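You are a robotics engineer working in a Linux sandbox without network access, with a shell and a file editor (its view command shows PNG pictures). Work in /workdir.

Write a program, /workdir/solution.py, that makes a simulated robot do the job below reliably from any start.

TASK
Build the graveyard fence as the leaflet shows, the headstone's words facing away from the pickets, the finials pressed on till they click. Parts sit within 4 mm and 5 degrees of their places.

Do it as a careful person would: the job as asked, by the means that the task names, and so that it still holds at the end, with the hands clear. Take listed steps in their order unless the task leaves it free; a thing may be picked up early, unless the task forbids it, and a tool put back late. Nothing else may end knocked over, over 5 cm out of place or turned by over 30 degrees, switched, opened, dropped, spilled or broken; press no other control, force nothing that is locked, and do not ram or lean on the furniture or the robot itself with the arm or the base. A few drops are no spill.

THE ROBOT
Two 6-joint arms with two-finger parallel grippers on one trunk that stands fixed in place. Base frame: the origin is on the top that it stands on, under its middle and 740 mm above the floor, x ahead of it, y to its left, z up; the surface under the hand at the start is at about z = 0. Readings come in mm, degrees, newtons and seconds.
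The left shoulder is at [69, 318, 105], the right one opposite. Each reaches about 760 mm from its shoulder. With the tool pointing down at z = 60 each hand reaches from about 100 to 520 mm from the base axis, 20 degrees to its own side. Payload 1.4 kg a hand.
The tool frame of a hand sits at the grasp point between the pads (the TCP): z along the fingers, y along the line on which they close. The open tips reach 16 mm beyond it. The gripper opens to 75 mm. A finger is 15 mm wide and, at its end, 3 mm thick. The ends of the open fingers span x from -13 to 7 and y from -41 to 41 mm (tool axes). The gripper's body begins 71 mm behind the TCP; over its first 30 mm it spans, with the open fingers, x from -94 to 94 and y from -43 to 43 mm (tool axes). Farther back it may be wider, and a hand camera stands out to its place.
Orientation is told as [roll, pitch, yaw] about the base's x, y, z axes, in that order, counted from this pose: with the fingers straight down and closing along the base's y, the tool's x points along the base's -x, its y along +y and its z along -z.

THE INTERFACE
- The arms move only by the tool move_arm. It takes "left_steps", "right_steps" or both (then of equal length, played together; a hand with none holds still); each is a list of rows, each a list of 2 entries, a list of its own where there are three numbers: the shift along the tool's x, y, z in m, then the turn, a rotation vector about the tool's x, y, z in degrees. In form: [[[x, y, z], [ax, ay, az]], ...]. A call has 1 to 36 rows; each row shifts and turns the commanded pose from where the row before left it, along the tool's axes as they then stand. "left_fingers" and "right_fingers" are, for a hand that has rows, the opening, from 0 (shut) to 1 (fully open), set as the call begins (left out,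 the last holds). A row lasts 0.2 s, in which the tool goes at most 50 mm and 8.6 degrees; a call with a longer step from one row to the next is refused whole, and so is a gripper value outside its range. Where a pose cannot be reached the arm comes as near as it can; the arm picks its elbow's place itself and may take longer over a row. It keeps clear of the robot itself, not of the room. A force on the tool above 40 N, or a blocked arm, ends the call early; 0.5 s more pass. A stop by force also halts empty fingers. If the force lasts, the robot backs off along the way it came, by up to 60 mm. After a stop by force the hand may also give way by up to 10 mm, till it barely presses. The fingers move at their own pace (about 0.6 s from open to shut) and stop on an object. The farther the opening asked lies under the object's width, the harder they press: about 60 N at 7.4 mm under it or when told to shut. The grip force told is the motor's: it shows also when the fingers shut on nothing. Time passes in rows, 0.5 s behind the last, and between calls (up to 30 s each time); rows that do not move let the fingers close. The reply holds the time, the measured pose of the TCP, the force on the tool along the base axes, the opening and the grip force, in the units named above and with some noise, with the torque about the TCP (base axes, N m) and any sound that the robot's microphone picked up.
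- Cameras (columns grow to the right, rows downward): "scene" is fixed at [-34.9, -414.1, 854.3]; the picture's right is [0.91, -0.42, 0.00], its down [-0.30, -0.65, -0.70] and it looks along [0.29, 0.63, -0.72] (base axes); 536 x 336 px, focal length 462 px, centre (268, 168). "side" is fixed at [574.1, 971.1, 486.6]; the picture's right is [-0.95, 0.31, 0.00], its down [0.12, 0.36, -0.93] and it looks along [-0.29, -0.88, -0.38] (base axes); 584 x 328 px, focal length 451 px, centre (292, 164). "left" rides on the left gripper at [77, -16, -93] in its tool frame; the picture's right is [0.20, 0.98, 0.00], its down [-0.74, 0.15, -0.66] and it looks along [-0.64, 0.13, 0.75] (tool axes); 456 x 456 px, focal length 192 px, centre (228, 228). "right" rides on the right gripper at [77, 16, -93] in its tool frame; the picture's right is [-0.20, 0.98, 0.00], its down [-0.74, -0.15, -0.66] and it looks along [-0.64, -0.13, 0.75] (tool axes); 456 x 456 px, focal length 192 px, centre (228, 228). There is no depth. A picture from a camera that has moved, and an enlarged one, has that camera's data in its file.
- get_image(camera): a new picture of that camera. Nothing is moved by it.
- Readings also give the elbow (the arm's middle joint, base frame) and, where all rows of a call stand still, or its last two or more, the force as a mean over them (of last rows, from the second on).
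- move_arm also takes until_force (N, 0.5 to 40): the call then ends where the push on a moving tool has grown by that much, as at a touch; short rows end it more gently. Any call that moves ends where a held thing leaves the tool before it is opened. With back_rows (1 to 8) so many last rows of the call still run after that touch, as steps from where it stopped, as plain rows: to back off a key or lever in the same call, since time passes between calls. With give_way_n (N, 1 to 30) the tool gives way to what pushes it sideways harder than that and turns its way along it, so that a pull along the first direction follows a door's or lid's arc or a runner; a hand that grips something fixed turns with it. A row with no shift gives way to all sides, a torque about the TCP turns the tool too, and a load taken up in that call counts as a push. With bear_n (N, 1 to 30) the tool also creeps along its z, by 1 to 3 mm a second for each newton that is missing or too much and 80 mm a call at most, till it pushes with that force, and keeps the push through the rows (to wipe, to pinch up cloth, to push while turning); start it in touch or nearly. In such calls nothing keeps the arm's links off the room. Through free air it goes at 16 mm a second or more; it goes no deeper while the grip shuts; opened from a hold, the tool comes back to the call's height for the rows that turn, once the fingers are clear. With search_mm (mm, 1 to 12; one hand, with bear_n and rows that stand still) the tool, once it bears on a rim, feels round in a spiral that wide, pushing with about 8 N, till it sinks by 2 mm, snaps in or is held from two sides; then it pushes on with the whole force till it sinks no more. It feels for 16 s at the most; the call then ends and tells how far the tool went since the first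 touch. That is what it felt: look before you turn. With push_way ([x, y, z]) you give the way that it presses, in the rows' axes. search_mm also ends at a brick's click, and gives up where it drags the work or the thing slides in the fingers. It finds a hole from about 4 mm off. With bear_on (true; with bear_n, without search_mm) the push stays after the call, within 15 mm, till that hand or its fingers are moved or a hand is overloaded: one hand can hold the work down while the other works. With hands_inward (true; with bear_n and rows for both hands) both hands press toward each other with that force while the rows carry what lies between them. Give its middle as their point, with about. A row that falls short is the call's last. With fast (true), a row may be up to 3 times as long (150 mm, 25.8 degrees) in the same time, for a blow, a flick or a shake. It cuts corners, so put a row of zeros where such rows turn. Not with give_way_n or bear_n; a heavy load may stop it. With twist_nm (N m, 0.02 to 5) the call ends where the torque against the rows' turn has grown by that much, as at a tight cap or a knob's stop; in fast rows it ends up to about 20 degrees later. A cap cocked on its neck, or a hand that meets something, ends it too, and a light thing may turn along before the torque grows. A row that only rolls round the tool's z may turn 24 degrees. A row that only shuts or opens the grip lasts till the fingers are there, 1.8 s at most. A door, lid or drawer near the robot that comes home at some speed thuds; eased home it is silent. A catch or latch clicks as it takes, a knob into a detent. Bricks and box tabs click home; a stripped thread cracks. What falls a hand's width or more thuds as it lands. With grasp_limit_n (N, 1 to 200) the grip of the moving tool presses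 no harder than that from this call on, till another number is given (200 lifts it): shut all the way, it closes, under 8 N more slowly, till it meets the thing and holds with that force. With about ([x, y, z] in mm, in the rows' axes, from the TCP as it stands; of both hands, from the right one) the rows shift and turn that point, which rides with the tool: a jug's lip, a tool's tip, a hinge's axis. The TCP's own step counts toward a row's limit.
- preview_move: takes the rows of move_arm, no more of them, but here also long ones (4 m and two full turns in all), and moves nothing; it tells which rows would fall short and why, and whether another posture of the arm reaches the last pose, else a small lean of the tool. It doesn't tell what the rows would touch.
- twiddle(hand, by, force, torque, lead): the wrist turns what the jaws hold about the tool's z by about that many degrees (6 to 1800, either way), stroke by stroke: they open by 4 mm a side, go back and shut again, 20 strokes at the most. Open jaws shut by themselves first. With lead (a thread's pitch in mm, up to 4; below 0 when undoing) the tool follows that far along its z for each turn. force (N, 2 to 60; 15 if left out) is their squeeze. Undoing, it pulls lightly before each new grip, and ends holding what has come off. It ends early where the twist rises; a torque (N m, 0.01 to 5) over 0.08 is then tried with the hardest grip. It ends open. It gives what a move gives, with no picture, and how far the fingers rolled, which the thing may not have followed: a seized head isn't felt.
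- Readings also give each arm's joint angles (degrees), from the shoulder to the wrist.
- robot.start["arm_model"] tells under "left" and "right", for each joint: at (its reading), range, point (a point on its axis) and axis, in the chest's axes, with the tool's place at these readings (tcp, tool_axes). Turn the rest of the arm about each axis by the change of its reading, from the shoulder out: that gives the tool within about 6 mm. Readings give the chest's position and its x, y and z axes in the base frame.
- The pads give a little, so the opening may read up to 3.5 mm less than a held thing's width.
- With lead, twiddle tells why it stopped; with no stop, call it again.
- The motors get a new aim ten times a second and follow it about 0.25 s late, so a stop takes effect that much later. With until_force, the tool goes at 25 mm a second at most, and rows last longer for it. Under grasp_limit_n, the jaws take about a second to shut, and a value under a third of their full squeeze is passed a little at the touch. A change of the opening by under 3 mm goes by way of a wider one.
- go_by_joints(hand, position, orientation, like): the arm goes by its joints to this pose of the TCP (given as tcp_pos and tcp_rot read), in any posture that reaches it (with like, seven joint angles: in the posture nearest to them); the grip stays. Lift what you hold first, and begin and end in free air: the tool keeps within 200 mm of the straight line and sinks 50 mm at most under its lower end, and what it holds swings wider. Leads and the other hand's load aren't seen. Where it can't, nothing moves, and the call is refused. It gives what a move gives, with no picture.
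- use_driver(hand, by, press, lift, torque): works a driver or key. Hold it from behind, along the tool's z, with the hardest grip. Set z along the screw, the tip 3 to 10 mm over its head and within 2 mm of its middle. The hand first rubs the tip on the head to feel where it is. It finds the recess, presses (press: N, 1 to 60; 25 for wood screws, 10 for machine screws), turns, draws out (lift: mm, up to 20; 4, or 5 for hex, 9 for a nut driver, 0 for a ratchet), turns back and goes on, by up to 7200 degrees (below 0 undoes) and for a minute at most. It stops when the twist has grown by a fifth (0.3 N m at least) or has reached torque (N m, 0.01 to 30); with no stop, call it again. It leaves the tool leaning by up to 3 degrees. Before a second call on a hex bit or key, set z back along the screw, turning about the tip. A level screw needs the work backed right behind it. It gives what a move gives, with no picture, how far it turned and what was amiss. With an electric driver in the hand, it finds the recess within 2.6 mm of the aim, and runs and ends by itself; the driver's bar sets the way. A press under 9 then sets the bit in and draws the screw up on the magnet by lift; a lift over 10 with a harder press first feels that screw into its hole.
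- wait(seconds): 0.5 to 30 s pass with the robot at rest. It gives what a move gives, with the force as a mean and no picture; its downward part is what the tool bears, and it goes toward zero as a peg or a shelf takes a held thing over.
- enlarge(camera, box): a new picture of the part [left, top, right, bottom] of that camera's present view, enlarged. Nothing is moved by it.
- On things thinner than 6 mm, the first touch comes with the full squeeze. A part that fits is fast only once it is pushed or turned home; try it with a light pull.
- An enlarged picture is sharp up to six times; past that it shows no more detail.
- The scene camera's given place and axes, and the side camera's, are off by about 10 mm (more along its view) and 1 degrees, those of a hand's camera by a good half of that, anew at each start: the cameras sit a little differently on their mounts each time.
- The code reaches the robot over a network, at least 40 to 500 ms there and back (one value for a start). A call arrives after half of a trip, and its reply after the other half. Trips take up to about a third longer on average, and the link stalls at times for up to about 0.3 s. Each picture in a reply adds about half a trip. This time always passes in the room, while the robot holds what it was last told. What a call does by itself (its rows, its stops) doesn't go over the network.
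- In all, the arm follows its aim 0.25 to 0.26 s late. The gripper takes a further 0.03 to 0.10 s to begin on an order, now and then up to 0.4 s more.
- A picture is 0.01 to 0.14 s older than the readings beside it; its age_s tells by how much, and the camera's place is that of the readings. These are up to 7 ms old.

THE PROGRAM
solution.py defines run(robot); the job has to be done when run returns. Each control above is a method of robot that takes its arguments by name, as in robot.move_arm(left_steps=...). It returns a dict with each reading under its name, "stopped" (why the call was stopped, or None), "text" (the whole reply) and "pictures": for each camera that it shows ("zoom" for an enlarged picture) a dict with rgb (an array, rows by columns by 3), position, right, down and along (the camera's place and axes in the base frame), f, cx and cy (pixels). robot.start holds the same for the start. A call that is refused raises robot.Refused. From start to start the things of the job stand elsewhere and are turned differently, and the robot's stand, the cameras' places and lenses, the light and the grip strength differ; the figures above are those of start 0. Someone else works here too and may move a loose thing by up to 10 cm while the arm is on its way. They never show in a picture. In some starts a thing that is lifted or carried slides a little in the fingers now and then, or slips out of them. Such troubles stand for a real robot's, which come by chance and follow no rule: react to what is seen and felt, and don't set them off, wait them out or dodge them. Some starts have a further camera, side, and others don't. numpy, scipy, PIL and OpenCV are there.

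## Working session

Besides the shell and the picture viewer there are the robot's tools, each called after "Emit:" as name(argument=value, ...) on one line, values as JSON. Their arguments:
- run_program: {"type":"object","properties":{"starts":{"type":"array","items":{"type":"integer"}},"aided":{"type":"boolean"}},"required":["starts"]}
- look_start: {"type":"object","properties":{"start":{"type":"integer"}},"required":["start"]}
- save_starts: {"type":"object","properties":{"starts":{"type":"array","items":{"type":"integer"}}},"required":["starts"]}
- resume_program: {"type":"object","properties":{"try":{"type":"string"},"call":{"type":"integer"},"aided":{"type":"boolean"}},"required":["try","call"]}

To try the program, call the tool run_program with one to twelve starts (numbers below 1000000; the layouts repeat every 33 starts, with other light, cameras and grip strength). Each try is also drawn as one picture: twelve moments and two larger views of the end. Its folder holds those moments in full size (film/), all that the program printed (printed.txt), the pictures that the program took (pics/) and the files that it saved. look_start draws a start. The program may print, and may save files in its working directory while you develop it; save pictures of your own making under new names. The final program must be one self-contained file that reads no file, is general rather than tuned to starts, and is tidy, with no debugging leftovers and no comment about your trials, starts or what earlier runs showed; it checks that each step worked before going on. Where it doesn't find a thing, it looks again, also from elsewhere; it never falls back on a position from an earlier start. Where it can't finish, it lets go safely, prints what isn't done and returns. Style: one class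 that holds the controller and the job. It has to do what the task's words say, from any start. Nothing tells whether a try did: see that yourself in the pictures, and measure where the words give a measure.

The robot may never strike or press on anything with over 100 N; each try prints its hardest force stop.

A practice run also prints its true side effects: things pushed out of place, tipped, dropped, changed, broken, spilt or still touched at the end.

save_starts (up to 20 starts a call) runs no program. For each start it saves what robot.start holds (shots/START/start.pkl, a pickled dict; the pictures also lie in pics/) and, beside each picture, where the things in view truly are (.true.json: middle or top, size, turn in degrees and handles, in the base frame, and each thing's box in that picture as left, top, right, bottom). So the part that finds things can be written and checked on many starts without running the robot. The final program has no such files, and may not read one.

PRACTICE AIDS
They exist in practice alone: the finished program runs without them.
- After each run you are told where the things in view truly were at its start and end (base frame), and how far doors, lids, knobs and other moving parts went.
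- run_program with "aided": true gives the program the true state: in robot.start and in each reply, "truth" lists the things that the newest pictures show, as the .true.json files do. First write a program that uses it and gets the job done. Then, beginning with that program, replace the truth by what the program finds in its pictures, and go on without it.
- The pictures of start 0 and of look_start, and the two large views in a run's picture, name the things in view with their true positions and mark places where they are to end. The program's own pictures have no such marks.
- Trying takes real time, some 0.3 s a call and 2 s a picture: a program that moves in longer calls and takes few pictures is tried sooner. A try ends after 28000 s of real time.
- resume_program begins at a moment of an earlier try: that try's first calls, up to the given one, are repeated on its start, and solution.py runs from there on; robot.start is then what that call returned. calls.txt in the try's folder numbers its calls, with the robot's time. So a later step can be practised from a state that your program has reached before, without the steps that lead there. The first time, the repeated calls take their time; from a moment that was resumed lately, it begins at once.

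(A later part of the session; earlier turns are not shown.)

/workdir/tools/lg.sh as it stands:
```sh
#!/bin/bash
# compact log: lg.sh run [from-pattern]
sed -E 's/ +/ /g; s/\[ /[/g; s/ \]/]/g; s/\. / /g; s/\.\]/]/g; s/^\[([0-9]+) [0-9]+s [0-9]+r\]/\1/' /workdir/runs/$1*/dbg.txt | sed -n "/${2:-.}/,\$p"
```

```bash
cd /workdir; tools/lg.sh 012_start14 | grep -vE 'rated' | cut -c1-200 | awk 'NR<=34 || /preview/' | head -44; echo; tools/lg.sh 012_start5 | grep -vE 'rated|look|settle' | awk '$1<=112' | cut -c1-260 | awk '!/preview/ || c++<3 || $1>100' | grep -v 'travel.*None' | head -64
```

```text
0 look [1] ['left'] finger+:0.85/71 finger-:0.96/76
0 look [2] ['right'] finger+:0.94/69 finger-:0.92/78
3 found base scene 0.68 [278.7 309 -0 0 -0 0.1]
3 found block scene 0.78 [271.7 513.8 -0 -0 -0 0.1]
3 found filled-holder scene 0.69 [354.6 102.4 -0 0 0 3]
3 found rail scene 0.66 [367.8 332.4 -0 0 0 168.4]
3 found leaflet 0 scene 0.87 [561.6 403.8 4.6 0.3 3 -5.4]
3 found leaflet 1 scene 0.81 [641 -245.6 4.3 -0 2.8 0.2]
4 look [3] ['side'] base:0.75/277 block:0.85/137 filled-holder:0.74/88 rail:0.79/184
5 look [4] ['scene'] base:0.88/135 block:0.95/64 rail:0.67/18
6 look [5] ['side'] base:0.79/578 block:0.65/81 filled-holder:1.00/18 rail:0.75/316
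6 travel [-60.5 -10.1 91.6 77.8 78.2 -29.9] 1
9 look [6] ['left'] base:0.86/146 block:0.90/163 rail:0.96/199
9 found tall 0 left 0.85 [300 541.5 6.2 -0 -0.2 0.4]
9 found tall 1 left 0.83 [301.1 485.4 6.2 -0 -0.1 0.7]
9 found short 0 left 0.78 [244.1 541.3 6.1 0 -0.2 1.6]
9 found short 1 left 0.68 [244.8 484.9 6.1 0 -0.2 1.1]
9 travel [4.6 -28.4 116.8 82.6 77.8 -71.6] 1
12 look [7] ['left'] base:0.86/485 filled-holder:0.88/132 rail:1.00/226
12 travel [-21.3 -0.5 96 77.7 94.6 55.6] 1
15 look [8] ['left'] base:0.83/453 block:0.88/94 rail:1.00/169 tall0:1.00/23 tall1:0.93/14
15 travel [12.3 -30.1 117 81.3 108.5 65.6] 1
18 look [9] ['left'] base:0.82/500 block:0.96/54 rail:0.99/237 tall0:1.00/33 tall1:1.00/37
19 look [10] ['scene'] base:0.97/31 filled-holder:1.00/45
20 look [11] ['scene'] filled-holder:1.00/28
21 look [12] ['scene'] base:0.93/456 block:0.99/97 filled-holder:0.97/38 rail:1.00/209 tall1:0.91/69 short0:0.97/37 short1:0.86/56
22 look [13] ['scene'] base:0.92/291 filled-holder:1.00/45 rail:1.00/229 tall0:1.00/12 tall1:0.91/45
23 look [14] ['scene'] base:0.93/398 block:0.99/149 rail:0.99/143 tall0:0.95/73 tall1:0.91/67 short0:0.95/42 short1:0.88/56
24 look [15] ['scene'] base:0.91/301 block:1.00/154 rail:1.00/226 tall0:0.97/74 tall1:0.93/67 short0:1.00/43 short1:0.93/58
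25 look [16] ['side'] 
25 found finial 0 side 0.74 [206.7 31.6 -0 0 -0 -0.2]
26 look [17] ['side'] filled-holder:0.89/88
27 look [18] ['side'] base:0.94/482 filled-holder:0.95/246 rail:1.00/71 tall1:0.91/67 short0:1.00/10 short1:0.93/45 finial0:1.00/55
27 found finial 1 side 0.75 [211.4 131.7 0.1 0 0 0.5]

3 found base scene 0.77 [284.2 241.6 -0 0 -0 -0.4]
3 found block scene 0.77 [280.5 448.7 -0 0 -0 -0.5]
3 found filled-holder scene 0.81 [356.4 35.1 -0 -0 -0 -0.4]
3 found rail scene 0.86 [426.9 380.3 0 0 0 5.6]
3 found leaflet 0 scene 0.89 [638.3 345.4 8.8 -0.1 3.2 -1.9]
5 found tall 0 scene 0.87 [308.4 476.3 6 0 0 0.5]
5 found tall 1 scene 0.87 [307.8 420.1 6 0 -0 3.4]
5 found short 0 scene 0.85 [252.1 476.9 6 0 -0 -1.4]
5 found short 1 scene 0.84 [251.5 420.7 6 0 -0 -1.8]
5 travel [37.8 -11 101.2 79.8 83.9 -34] 1
8 travel [0.9 -7.4 96.2 81.4 96 34.1] 1
11 travel [8.4 -17.1 103.4 82.1 74.6 -54.2] 1
17 found finial 0 scene 0.7 [157.6 66 0 0 -0 -0.2]
17 found finial 1 scene 0.64 [157.1 211.2 0 -0 0 0.2]
17 found finial 2 scene 0.61 [5 69.2 0 -0 -0 -0.4]
18 found finial 3 scene 0.71 [568.1 82.8 -0 0 0 0.2]
19 words scene [-0.5 -0.5 0.7] 0.25
19 foresee finial 0 20.4
19 foresee finial 1 0.6
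19 RELOCATE finial 1 right 11 [260 40 0 0 0 0]
19 travel [-81.9 -8.1 81.6 68.8 85.1 -4.1] 1
21 travel [50.3 7.8 71.7 71.9 84.8 -10] 1
24 travel [83 21.4 58.9 61.1 95.2 13.3] 1
27 travel [68 30.1 51 62 76.2 -14.5] 1
30 plans finial 1 [(20, np.float64(0.4)), (19, np.float64(2.0)), (18, np.float64(2.0)), (18, np.float64(2.0))]
30 travel [79.8 37.3 65 52.8 71.1 -34.1] 1
31 preview right hand would fall short: row 25, 26, 27, 28, 29, 30, 31 (row 25: the arm would meet the robot's body; short by 4.0 mm and 0.0 degrees; no clear posture reaches the last pose from here; it does with the tool turned by [10.0, 26.0, 11.0] degrees a
31 travel [85.8 28 82.5 33.8 102 24.9] 2
32 preview right hand would fall short: row 27, 28, 29, 30 (row 27: the arm would meet the robot's body; short by 8.0 mm and 0.0 degrees; no clear posture reaches the last pose from here)
32 travel [87.5 31.4 76.7 41.3 110.2 40.3] 2
33 preview right hand would fall short: row 28, 29, 30, 31 (row 28: the arm would meet the robot's body; short by 11.0 mm and 0.0 degrees; no clear posture reaches the last pose from here)
33 travel [77.8 31 77.4 40.4 65.5 -33.8] 2
34 travel [81.7 45.7 49.5 66.3 76.5 -33.9] 1
35 travel [88.8 36.6 67.6 52.6 116.6 57] 2
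36 travel [82 33.7 71.4 44.6 84.3 -4.1] 2
37 travel [80.8 34.9 69.4 47.3 77.3 -18.9] 1
38 travel [82 44.1 52.4 62.6 80.7 -18.9] 1
39 travel [81.1 48.6 44.2 80.1 69.4 -96.4] 2
40 travel [83.2 44.2 52.3 62.8 94.7 25.2] 1
41 travel [81.1 54.4 33.4 85 97.5 84] 2
48 MISHAP a pose was out of reach 46.0 [154.6 209.2 31]
51 travel [-65.3 35.2 30.3 67.9 85 -2.4] 2
54 foresee finial 1 2.4
54 RELOCATE finial 1 right 16 [180 120 0 0 0 0]
54 travel [-82 -8 81.6 68.9 85.1 -4.2] 1
56 plans finial 1 [(21, np.float64(0.4)), (19, np.float64(2.0)), (19, np.float64(2.0)), (19, np.float64(1.2))]
56 travel [80.2 37 65.4 52.2 71.8 -33.3] 2
57 travel [86.1 28.2 82.1 34.2 102.8 25.7] 2
58 travel [78.2 30.7 77.8 39.8 66.3 -32.9] 2
59 travel [82 45.4 49.7 65.8 77 -33] 2
60 travel [87.8 31.6 76.2 41.9 110.8 41.2] 2
61 travel [89.1 36.9 66.9 53.4 117.1 57.9] 2
62 travel [82.4 33.6 71.4 44.6 85 -3.3] 2
63 travel [81.2 34.7 69.5 47 78 -18.1] 2
64 travel [82.3 43.9 52.5 62.3 81.3 -18.1] 2
65 travel [83.8 45.9 48.9 66.9 99.3 41] 2
66 travel [81.7 47.8 45.2 71.2 73.6 -48.3] 2
67 MISHAP finial 1 can't be reached 62.0 [307.4 -734.3 256.8]
69 travel [-65.3 35.2 30.2 67.9 85.1 -2.4] 1
71 foresee finial 1 2.4
71 RELOCATE finial 1 right 16 [180 120 0 0 0 0]
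71 travel [-82 -8 81.6 68.9 85.1 -4.2] 1
73 plans finial 1 [(21, np.float64(0.4)), (19, np.float64(2.0)), (19, np.float64(2.0)), (19, np.float64(1.2))]
73 travel [80.2 37 65.4 52.2 71.8 -33.3] 2
```

```bash
cd /workdir; ls; wc -l src/*; cat src/a_model.py
```

```text
build.sh
exp.py
pics
runs
shots
solution.py
src
start0
tools
v
  439 src/a_model.py
  356 src/b_state.py
  194 src/c_find.py
  199 src/d_move.py
  381 src/e_job.py
   41 src/z_debug.py
 1610 total
"""Builds the graveyard fence: headstone, tall pickets, short pickets, rail, finials.

The outlines of the kit's parts are fitted to the edges in the pictures. One Kalman filter holds
the places of the parts together with the errors of the cameras and the arms, so each look also
calibrates the robot. The arms are steered by their joints: a small fading shake frees them of
their friction, and a push is asked for through their stiffness. Units: mm, degrees, newtons.
"""
from contextlib import suppress
from itertools import islice

import cv2
import numpy as np
from scipy.sparse.csgraph import dijkstra
from scipy.spatial import ConvexHull
from scipy.spatial.transform import Rotation


# ---------------------------------------------------------------- poses (4 x 4 matrices)

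def unit(v):
    return v / (np.linalg.norm(v, axis=-1, keepdims=True) + 1e-12)


def pose(axes, origin):
    out = np.zeros(np.shape(axes)[:-2] + (4, 4))
    out[..., :3, :3], out[..., :3, 3], out[..., 3, 3] = axes, origin, 1
    return out


def shift(x=0.0, y=0.0, z=0.0):
    return pose(np.eye(3), [x, y, z])


def turn(axis, angle):
    """A turn about x, y or z (0, 1, 2); an array of angles gives an array of poses."""
    i, j = (axis + 1) % 3, (axis + 2) % 3
    cos, sin = np.cos(np.radians(angle)), np.sin(np.radians(angle))
    out = np.zeros(np.shape(angle) + (4, 4)) + np.eye(4)
    out[..., i, i], out[..., i, j], out[..., j, i], out[..., j, j] = cos, -sin, sin, cos
    return out


def twist(step):
    """The pose of a shift and a rotation vector."""
    step = np.array(step, float)
    return pose(Rotation.from_rotvec(step[..., 3:], degrees=True).as_matrix(), step[..., :3])


def untwist(place):
    angles = Rotation.from_matrix(place[..., :3, :3]).as_rotvec(degrees=True)
    return np.concatenate([place[..., :3, 3], angles], -1)


def inv(place):
    return np.linalg.inv(place)


def carry(place, points):
    """Points of a pose's own frame, told in the outer frame."""
    points = np.asarray(points, float)
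    if points.ndim == 1:
        return place[..., :3, :3] @ points + place[..., :3, 3]
    return points @ np.swapaxes(place[..., :3, :3], -1, -2) + place[..., None, :3, 3]


def lean(heading, tilt):
    """The tool pointing down, then tilted so that its fingers point toward the heading."""
    return turn(2, heading) @ turn(1, 180 - tilt)


def bearing(v):
    return np.degrees(np.arctan2(v[1], v[0]))


def lattice(*ranges):
    return np.stack(np.meshgrid(*ranges, indexing="ij"), -1).reshape(-1, len(ranges)).astype(float)


def span(reach, step):
    count = round(reach / step)
    return np.arange(-count, count + 1) * step


# ---------------------------------------------------------------- shapes
# A shape has samples of its edges (for seeing), convex solids (for hiding and colliding) and
# points on its skin. An edge sample is a row with these columns:

POINT, TANGENT, FACE_A, FACE_B, OUTWARD = (slice(i, i + 3) for i in range(0, 15, 3))
SHARP, TONE = 15, 16
PLAIN, DARK, WARM = 0, 1, 2  # how the inside of an outline differs from its outside


def circle(radius, z, x=0.0, y=0.0, count=40):
    angle = np.arange(count) * 2 * np.pi / count
    return np.c_[x + radius * np.cos(angle), y + radius * np.sin(angle), np.full(count, z)]


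def oblong(x0, x1, y0, y1, z):
    y0, y1 = sorted((y0, y1))
    return np.array([[x1, y0, z], [x1, y1, z], [x0, y1, z], [x0, y0, z]], float)


def box(x0, x1, y0, y1, z0, z1):
    return [oblong(x0, x1, y0, y1, z0), oblong(x0, x1, y0, y1, z1)]


def lathe(profile, count=40, x=0.0):
    return [circle(radius, z, x, count=count) for radius, z in profile]


def loft(loops, tone=PLAIN, step=3.0, skip=(), creases=True):
    """Edge samples of the surface through a stack of loops; skip names loops to leave out."""
    loops = np.array(loops)
    middles = np.broadcast_to(loops.mean(1, keepdims=True), loops.shape)
    here = np.concatenate([middles[:1], loops, middles[-1:]])
    ahead = np.roll(here, -1, 1)
    faces = unit(np.cross(ahead[1:] - here[:-1], here[1:] - ahead[:-1]))
    rings = np.delete(np.stack([here[1:-1], ahead[1:-1], faces[:-1], faces[1:]], 2), list(skip), 0)
    ribs = np.stack([here[1:-2], here[2:-1], faces[1:-1], np.roll(faces[1:-1], 1, 1)], 2)
    edges = np.concatenate([rings, ribs]).reshape(-1, 4, 3)
    counts = np.linalg.norm((edges[:, 1] - edges[:, 0]) / step, axis=1).round().astype(int).clip(1)
    along = np.concatenate([(np.arange(n) + 0.5) / n for n in counts])[:, None]
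    start, end, a, b = np.repeat(edges, counts, 0).transpose(1, 0, 2)
    return np.c_[start + along * (end - start), unit(end - start), a, b, unit(a + b),
                 creases & ((a * b).sum(1) < 0.3), np.full(len(a), tone)]


def spot(radius, z, x, y, tone, count=28):
    """Edge samples of a hole or a screw head in a level face."""
    points = circle(radius, z, x, y, count)
    outward, up = unit(points - [x, y, z]), np.tile([0, 0, 1.0], (count, 1))
    return np.c_[points, np.cross(up, outward), up, up, outward, np.tile([1, tone], (count, 1))]


def shape(solids, edges=(), grain=10.0):
    hulls, skin = [], []
    for loops in solids:
        hull = ConvexHull(np.concatenate(loops))
        hulls.append(np.unique(hull.equations.round(4), axis=0))
        spread = []
        for corners in hull.points[hull.simplices]:
            n = int(2 * np.ptp(corners, axis=0).max() / grain) + 1
            mix = np.array([(i, j, n - i - j) for i in range(n + 1) for j in range(n + 1 - i)])
            spread.append(mix @ corners / n)
        spread = np.concatenate(spread)
        spread = spread[np.argsort(-np.linalg.norm(spread - hull.points.mean(0), axis=1))]
        kept = np.unique((spread / grain).round(), axis=0, return_index=True)[1]
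        skin += [hull.points[hull.vertices], spread[kept]]
    skin = np.unique(np.concatenate(skin).round(2), axis=0)
    return {"edges": np.concatenate([np.zeros((0, 17)), *edges]), "solids": hulls, "skin": skin,
            "low": skin.min(0), "high": skin.max(0), "middle": (skin.min(0) + skin.max(0)) / 2}


def slot(x, z0, z1):
    """The four walls that take the headstone's foot: their solids and their edges."""
    walls = [box(x + a, x + a + 5, -33.4, 33.4, z0, z1) for a in (-12.4, 7.4)]
    walls += [box(x - 7.5, x + 7.5, 28.5 * s, 33.4 * s, z0, z1) for s in (-1, 1)]
    outer = box(x - 12.4, x + 12.4, -33.3, 33.3, z0, z1)
    return walls, loft(outer + box(x - 7.6, x + 7.6, -28.5, 28.5, z0, z1)[::-1], step=2)


def picket(height):
    shaft = [(5, 0), (8, 4), (8, height - 4), (5, height)]
    collar = [(8, 88), (12.4, 94), (12.4, 98)]
    edges = loft(lathe(shaft[:2] + collar + [(8, 98)] + shaft[2:]), DARK, 3, (2, 5), False)
    return shape([lathe(shaft, 10), lathe(collar, 10)], [edges])


def finger(side):
    """A finger with its slide; the pad lies in the plane y = 0."""
    cuts = [(-48, -58.3, 6.3, 3.0, 22.1), (-36, -49.6, 6.3, 2.25, 17.1),
            (-24, -39.2, 6.3, 1.6, 12.0), (-14, -30.0, 6.3, 1.0, 7.7), (-6, -22.7, 6.3, 0.45, 6.3),
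            (0, -17.2, 6.3, 0.1, 5.2), (8, -10.2, 6.3, 0.1, 3.75), (13.6, -5.0, 6.2, 0.0, 2.8)]
    loops = [oblong(x0, x1, side * y0, side * y1, z) for z, x0, x1, y0, y1 in cuts]
    tip = oblong(-3.5, 4.0, 0, side * 2.5, 15.5)
    root = box(-88, 6.3, side * 3, side * 25, -57, -48)
    x = -28 if side > 0 else -88
    slide = box(x, x + 28, -side * 23, side * 27, -71, -57)
    edges = loft(loops, DARK, 2, range(len(loops) - 1), False)
    return shape([loops[:4], loops[3:] + [tip], root, slide], [edges], 8)


def make_shapes():
    plate, ridge = box(-58, 26, -125, 125, 0, 12), box(-19, 19, -120, 120, 12, 44)
    base_walls, base_slot = slot(-40, 12, 25.5)
    base_edges = [loft(plate, step=5), loft(ridge, step=5), base_slot]
    base_edges += [spot(8.1, 44, 0, y, DARK) for y in HOLES]
    base_edges += [spot(3.5, 12, -40, y, WARM, 10) for y in (-105, 105)]
    block, sole = box(-46, 46, -46, 46, 0, 33.7), box(-20, 20, -45, 45, 0, 6)
    holder_walls, holder_slot = slot(0, 6, 19)
    rail = box(-16, 16, -120, 120, 0, 12)
    finial = [(11.5, 0), (11.5, 17), (5.7, 20.6), (10.3, 29.3), (1.7, 48)]
    arc = np.linspace(0, np.pi, 15)
    rim = np.r_[[[28, 0]], np.c_[28 * np.cos(arc), 48 + 28 * np.sin(arc)], [[-28, 0]]]
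    stone = [np.c_[np.full(len(rim), x), rim] for x in (-7, 7)]
    raised = [loop + [0, 0, 6] for loop in stone]
    sheet = [oblong(-96.5, -96, -210, 210, 0), oblong(38, 38.5, -210, 210, 265)]
    sheet_edges = loft(sheet, DARK, 12, creases=False)
    sheet_edges[:, OUTWARD] *= -1  # the paper is brighter than what lies round it
    camera = carry(shift(85, 0, -102), lattice((-15, 15), (-32, 32), (-16, 16)))
    stalk = [oblong(-20, -19, -7, 7, -128), oblong(-20, 80, -20, 20, -112), camera[:4] * [1, .6, 1]]
    return {
        "base": shape([plate, ridge] + base_walls, base_edges, 30),
        "block": shape([block], [loft(block, WARM)], 30),
        "holder": shape([sole] + holder_walls, [loft(sole, WARM), holder_slot], 30),
        "filled-holder": shape([sole, raised] + holder_walls,
                               [loft(sole, WARM), holder_slot, loft(raised, step=2)], 30),
        "leaflet": shape([sheet + [oblong(-96, 96, -200, 200, 0)]], [sheet_edges], 60),
        "base holes": shape([[circle(9, z, 0, y, 8) for z in (43, 44)] for y in HOLES]),
        "block holes": shape([[circle(9, z, x, y, 8) for z in (33, 34)] for x, y in SOCKETS]),
        "stone": shape([stone], [loft(stone, step=2)]),
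        "tall": picket(165),
        "short": picket(135),
        "rail": shape([rail], [loft(rail, WARM, 4)] + [spot(8.6, 12, 0, y, PLAIN) for y in HOLES]),
        "finial": shape([lathe(finial[:3], 10), lathe(finial[2:], 10)],
                        [loft(lathe(finial), step=1.5, skip=(2,), creases=False)]),
        "finger+": finger(1),
        "finger-": finger(-1),
        "palm": shape([box(-86, -2, -43, 43, -84, -70), box(-94, -72, -16, 16, -112, -84),
                       lathe([(29, -198), (29, -84)], 10, -44)], grain=12),
        "camera": shape([[camera], stalk], grain=12),
        "wrist": shape([box(-30, 30, -33, 33, -30, 30), lathe([(30, 28), (30, 92)], 8, 74),
                        box(0, 74, -33, 33, 20, 60)], grain=22),
        "forearm": shape([box(30, 250, -24, 24, 36, 84), box(-42, 70, -42, 42, -42, 84)], grain=22),
        "upper arm": shape([box(-26, 26, -30, 30, 0, 264), box(-38, 38, -48, 48, -38, 75),
                            box(-38, 38, -48, 48, 190, 300)], grain=40),
        "shoulder": shape([lathe([(52, -105), (52, 30)], 10)], grain=40),
        "mast": shape([lathe([(50, 0), (50, 45), (36, 100)], 10),
                       [circle(22, 60, count=8), circle(22, 560, -170, count=8)],
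                       box(-195, -135, -28, 28, 530, 680), box(-175, -90, -75, 75, 650, 730)],
                      grain=80),
    }


def gap(points, kind, place, far=45.0):
    """For each set of points, how near it comes to a body (far, if it is no nearer)."""
    body, local = SHAPES[kind], carry(inv(place), points)
    near = ((local > body["low"] - far) & (local < body["high"] + far)).all(-1)
    out = np.full(near.shape, far)
    if near.any():
        local = local[near].T
        out[near] = np.min([(p[:, :3] @ local + p[:, 3:]).max(0) for p in body["solids"]], 0)
    return out.min(-1).clip(max=far)


HOLES = (-90, -30, 30, 90)
SOCKETS = lattice((-28, 28), (-28, 28))
BLACK = ("tall", "short", "finger+", "finger-", "palm", "shoulder", "mast")
SHAPES = make_shapes()
LIMBS = ("shoulder", "upper arm", "forearm", "wrist")


# ---------------------------------------------------------------- arms

HAND = {"left": -1, "right": 1}
FOOT = {"left": shift(60, 300, 105), "right": shift(60, -300, 105)}
LOWEST = np.array([-146, -86, 24, -86, 12, -116.0])
HIGHEST = np.array([171, 116, 173, 88, 168, 116.0])
STIFFNESS = np.array([80, 80, 80, 10, 10, 10.0])  # N m per radian
FRICTION = np.array([0.35, 0.6, 0.65, 1.0, 0.9, 0.9])  # how far a moving joint trails
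SHAKE = np.array([0.5, 1.1, -0.9, 1.2, 1.05, 0.75])  # a swing that just frees each joint


def chain(side, joints):
    """The frames of the six links and of the tool, from the arm's foot."""
    s, q = HAND[side], np.moveaxis(np.asarray(joints, float), -1, 0)
    frames = [turn(2, s * q[0])]
    for step in (shift(20) @ turn(1, q[1]), shift(z=264) @ turn(1, q[2] - 90),
                 shift(245, 0, 60) @ turn(1, q[3]), shift(74) @ turn(2, s * (90 - q[4])),
                 shift(35.3) @ turn(0, s * q[5]), shift(131, 0, -44) @ turn(1, 90)):
        frames.append(frames[-1] @ step)
    return np.array(frames)


def joint_lines(side, frames):
    """Each joint's axis and a point on it."""
    s = HAND[side]
    axes = [sign * frame[..., :3, k]
            for frame, k, sign in zip(frames, (2, 1, 1, 1, 2, 0), (s, 1, 1, 1, -s, s))]
    return np.array(axes), frames[:6, ..., :3, 3]


def solve_joints(side, tool):
    """The joint angles for a pose of the tool told from the arm's foot, or None."""
    s = HAND[side]
    wrist = carry(tool, [-44, 0, -166.3])
    heading = bearing(wrist)
    local = turn(2, -heading) @ tool
    swing, pitch = np.arcsin(np.clip(local[1, 2], -1, 1)), np.arctan2(-local[2, 2], local[0, 2])
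    out, up = np.hypot(*wrist[:2]) - 20 - 74 * np.cos(pitch), wrist[2] + 74 * np.sin(pitch)
    fore = np.hypot(245, 60)
    cos = (out ** 2 + up ** 2 - 264 ** 2 - fore ** 2) / (2 * 264 * fore)
    if abs(cos) > 1:
        return None
    shoulder = np.arctan2(out, up) - np.arctan2(fore * np.sqrt(1 - cos ** 2), 264 + fore * cos)
    elbow = np.arccos(cos) + np.arctan2(60, 245)
    shoulder, elbow, pitch, swing = np.degrees([shoulder, elbow, pitch, swing])
    rest = turn(2, -swing) @ turn(1, -pitch) @ local
    roll = np.degrees(np.arctan2(rest[2, 1], rest[1, 1]))
    return np.array([s * heading, shoulder, elbow, pitch + 90 - shoulder - elbow,
                     90 - s * swing, s * roll])


def effort(change):
    """The length of a move in joint space."""
    return np.linalg.norm(change * [1, 1, 1, 0.6, 0.6, 0.4], axis=-1)


def tool_steps(side, path):
    """The shift and turn of the tool, in its own axes, from each set of angles to the next."""
    tools = chain(side, path)[6]
    return untwist(inv(tools[:-1]) @ tools[1:])


def divide(side, path, pace, swing):
    """A path of joint angles, less its start, in steps of at most pace mm and swing degrees."""
    out = []
    for start, end in zip(path, path[1:]):
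        steps = tool_steps(side, np.linspace(start, end, 9)) * 8
        count = max(np.linalg.norm(steps[:, :3], axis=1).max() / pace,
                    np.linalg.norm(steps[:, 3:], axis=1).max() / swing)
        out.append(np.linspace(start, end, int(count) + 2)[1:])
    return np.concatenate(out)


def read_tool(reply, side):
    axes = Rotation.from_euler("xyz", reply[side + "_tcp_rot"], degrees=True).as_matrix()
    return pose(axes, reply[side + "_tcp_pos"]) @ lean(0, 0)


# ---------------------------------------------------------------- pictures

def camera_pose(picture):
    axes = Rotation.from_matrix(np.c_[picture["right"], picture["down"], picture["along"]])
    return pose(axes.as_matrix(), picture["position"])


def develop(picture, camera):
    """Adds the two layers in which edges are sought: brightness and warmth of colour."""
    rgb = picture["rgb"].astype(np.float32)
    bright = rgb.mean(2) / max(70.0, float(np.percentile(rgb, 70)))
    warm = np.log((rgb[..., 0] + 25) / (rgb[..., 2] + 25))
    layers = np.dstack([cv2.GaussianBlur(bright, (0, 0), 0.7), cv2.GaussianBlur(warm, (0, 0), 1.0)])
    return dict(picture, camera=camera, layers=layers, size=np.array(rgb.shape[1::-1]))


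def project(picture, points):
    centre = [picture["cx"] - 0.5, picture["cy"] - 0.5]
    return points[..., :2] * (picture["f"] / np.maximum(points[..., 2:], 1.0)) + centre


def in_frame(picture, points, border=4):
    pixels = project(picture, points)
    inside = (pixels > border) & (pixels < picture["size"] - 1 - border)
    return inside.all(-1) & (points[..., 2] > 15)


def sample(image, pixels):
    pixels = pixels.astype(np.float32)
    return cv2.remap(image, pixels[..., 0], pixels[..., 1], cv2.INTER_CUBIC,
                     borderMode=cv2.BORDER_REPLICATE)


def hidden(points, eye, kind, place, grow):
    """Which points a body, grown by a margin, hides from the eye."""
    body, back = SHAPES[kind], inv(place)
    points, eye, grow = carry(back, points), carry(back, eye), np.zeros(len(points)) + grow
    miss = np.linalg.norm(np.cross(unit(points - eye), body["middle"] - eye), axis=1)
    near = np.flatnonzero(miss < np.linalg.norm(body["high"] - body["middle"]) + grow)
    out = np.zeros(len(points), bool)
    for planes in body["solids"] if len(near) else ():
        a = points[near] @ planes[:, :3].T + planes[:, 3] - grow[near, None]
        b = planes[:, :3] @ eye + planes[:, 3] - grow[near, None]
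        cut = a / (a - b + 1e-9)
        enter = np.where(a > 0, np.where(b > 0, 2, cut), 0).max(1)
        out[near] |= enter < np.where((b > 0) & (a <= 0), cut, 1).min(1)
    return out


def facing(kind, eye):
    """The edge samples of a shape that are turned to an eye given in the shape's frame."""
    edges = SHAPES[kind]["edges"]
    sight = unit(eye - edges[:, POINT])
    a, b = (sight * edges[:, FACE_A]).sum(1), (sight * edges[:, FACE_B]).sum(1)
    crease = (edges[:, SHARP] > 0) & (a > 0.04) & (b > 0.04)
    edges = edges.copy()
    edges[crease & (a != b), TONE] = PLAIN
    return edges[((a * b < 0) | crease) & (np.abs((sight * edges[:, TANGENT]).sum(1)) < 0.97)]


def trace(picture, view, edges):
    """Pixels and outward normals of edge samples; view is the shape's pose in the camera."""
    pixels, ahead, outside = (project(picture, carry(view, edges[:, POINT] + 0.1 * step))
                              for step in (0, edges[:, TANGENT], edges[:, OUTWARD]))
    normals = unit(ahead - pixels)[:, ::-1] * [-1, 1]
    return pixels, normals * np.where(((outside - pixels) * normals).sum(1) < 0, -1, 1)[:, None]


def nearest_edges(picture, pixels, normals, tones, reach):
    """For each sample: how far along its normal the likeliest edge lies, and its strength."""
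    steps = span(reach + 1, 0.5)
    line = pixels[:, None] + steps[:, None] * normals[:, None]
    aside = (normals[:, ::-1] * [1, -1])[:, None]
    profile = np.mean([sample(picture["layers"], line + k * aside) for k in (-1.5, 0, 1.5)], 0)
    slope = profile[:, 2:] - profile[:, :-2]
    power = np.where((tones == DARK)[:, None], slope[..., 0], np.linalg.norm(slope, axis=2))
    power[(tones == WARM)[:, None] & (slope[..., 1] > -0.01)] = 0
    before, peak, after, steps = power[:, :-2], power[:, 1:-1], power[:, 2:], steps[2:-2]
    found = np.where((peak > before) & (peak >= after) & (peak > 0.022), peak, 0)
    pick = np.arange(len(pixels)), (np.sqrt(found) / (1 + (steps / (0.7 * reach)) ** 2)).argmax(1)
    bend = np.minimum(before[pick] - 2 * peak[pick] + after[pick], -1e-9)
    return steps[pick[1]] + np.clip(0.25 * (before[pick] - after[pick]) / bend, -1, 1), found[pick]


def edge_fields(picture, blur):
    """For each tone, the direction of the edges at every pixel, faded where they are faint."""
    if ("fields", blur) not in picture:
        layers = cv2.GaussianBlur(picture["layers"], (0, 0), blur)
        slope = (cv2.Sobel(layers, -1, 1, 0) + 1j * cv2.Sobel(layers, -1, 0, 1)) * (blur / 8)
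        slope[..., 1] *= 1.5
        size = np.abs(slope)
        fields = np.array([(slope ** 2).sum(2) / ((size ** 2).sum(2) + 0.02 ** 2),
                           slope[..., 0] / np.hypot(size[..., 0], 0.04),
                           -slope[..., 1] / np.hypot(size[..., 1], 0.06)], np.complex64)
        fields[:, [0, -1]] = fields[:, :, [0, -1]] = 0
        picture["fields", blur] = fields
    return picture["fields", blur]


def agreement(picture, points, normals, tones, blur):
    """How well each of many placings of an outline (points in the camera) lies on edges."""
    (width, height), scale = picture["size"].tolist(), picture["f"] / points[..., 2].clip(1)
    u = (points[..., 0] * scale + picture["cx"]).clip(0, width - 1).astype(np.int32)
    v = (points[..., 1] * scale + picture["cy"]).clip(0, height - 1).astype(np.int32)
    way = (normals[:, 0] - 1j * normals[:, 1]) ** np.where(tones == PLAIN, 2, 1)
    met = edge_fields(picture, blur).take((tones.astype(np.int32) * height + v) * width + u)
    return (met @ way.astype(np.complex64)).real / len(tones)
```

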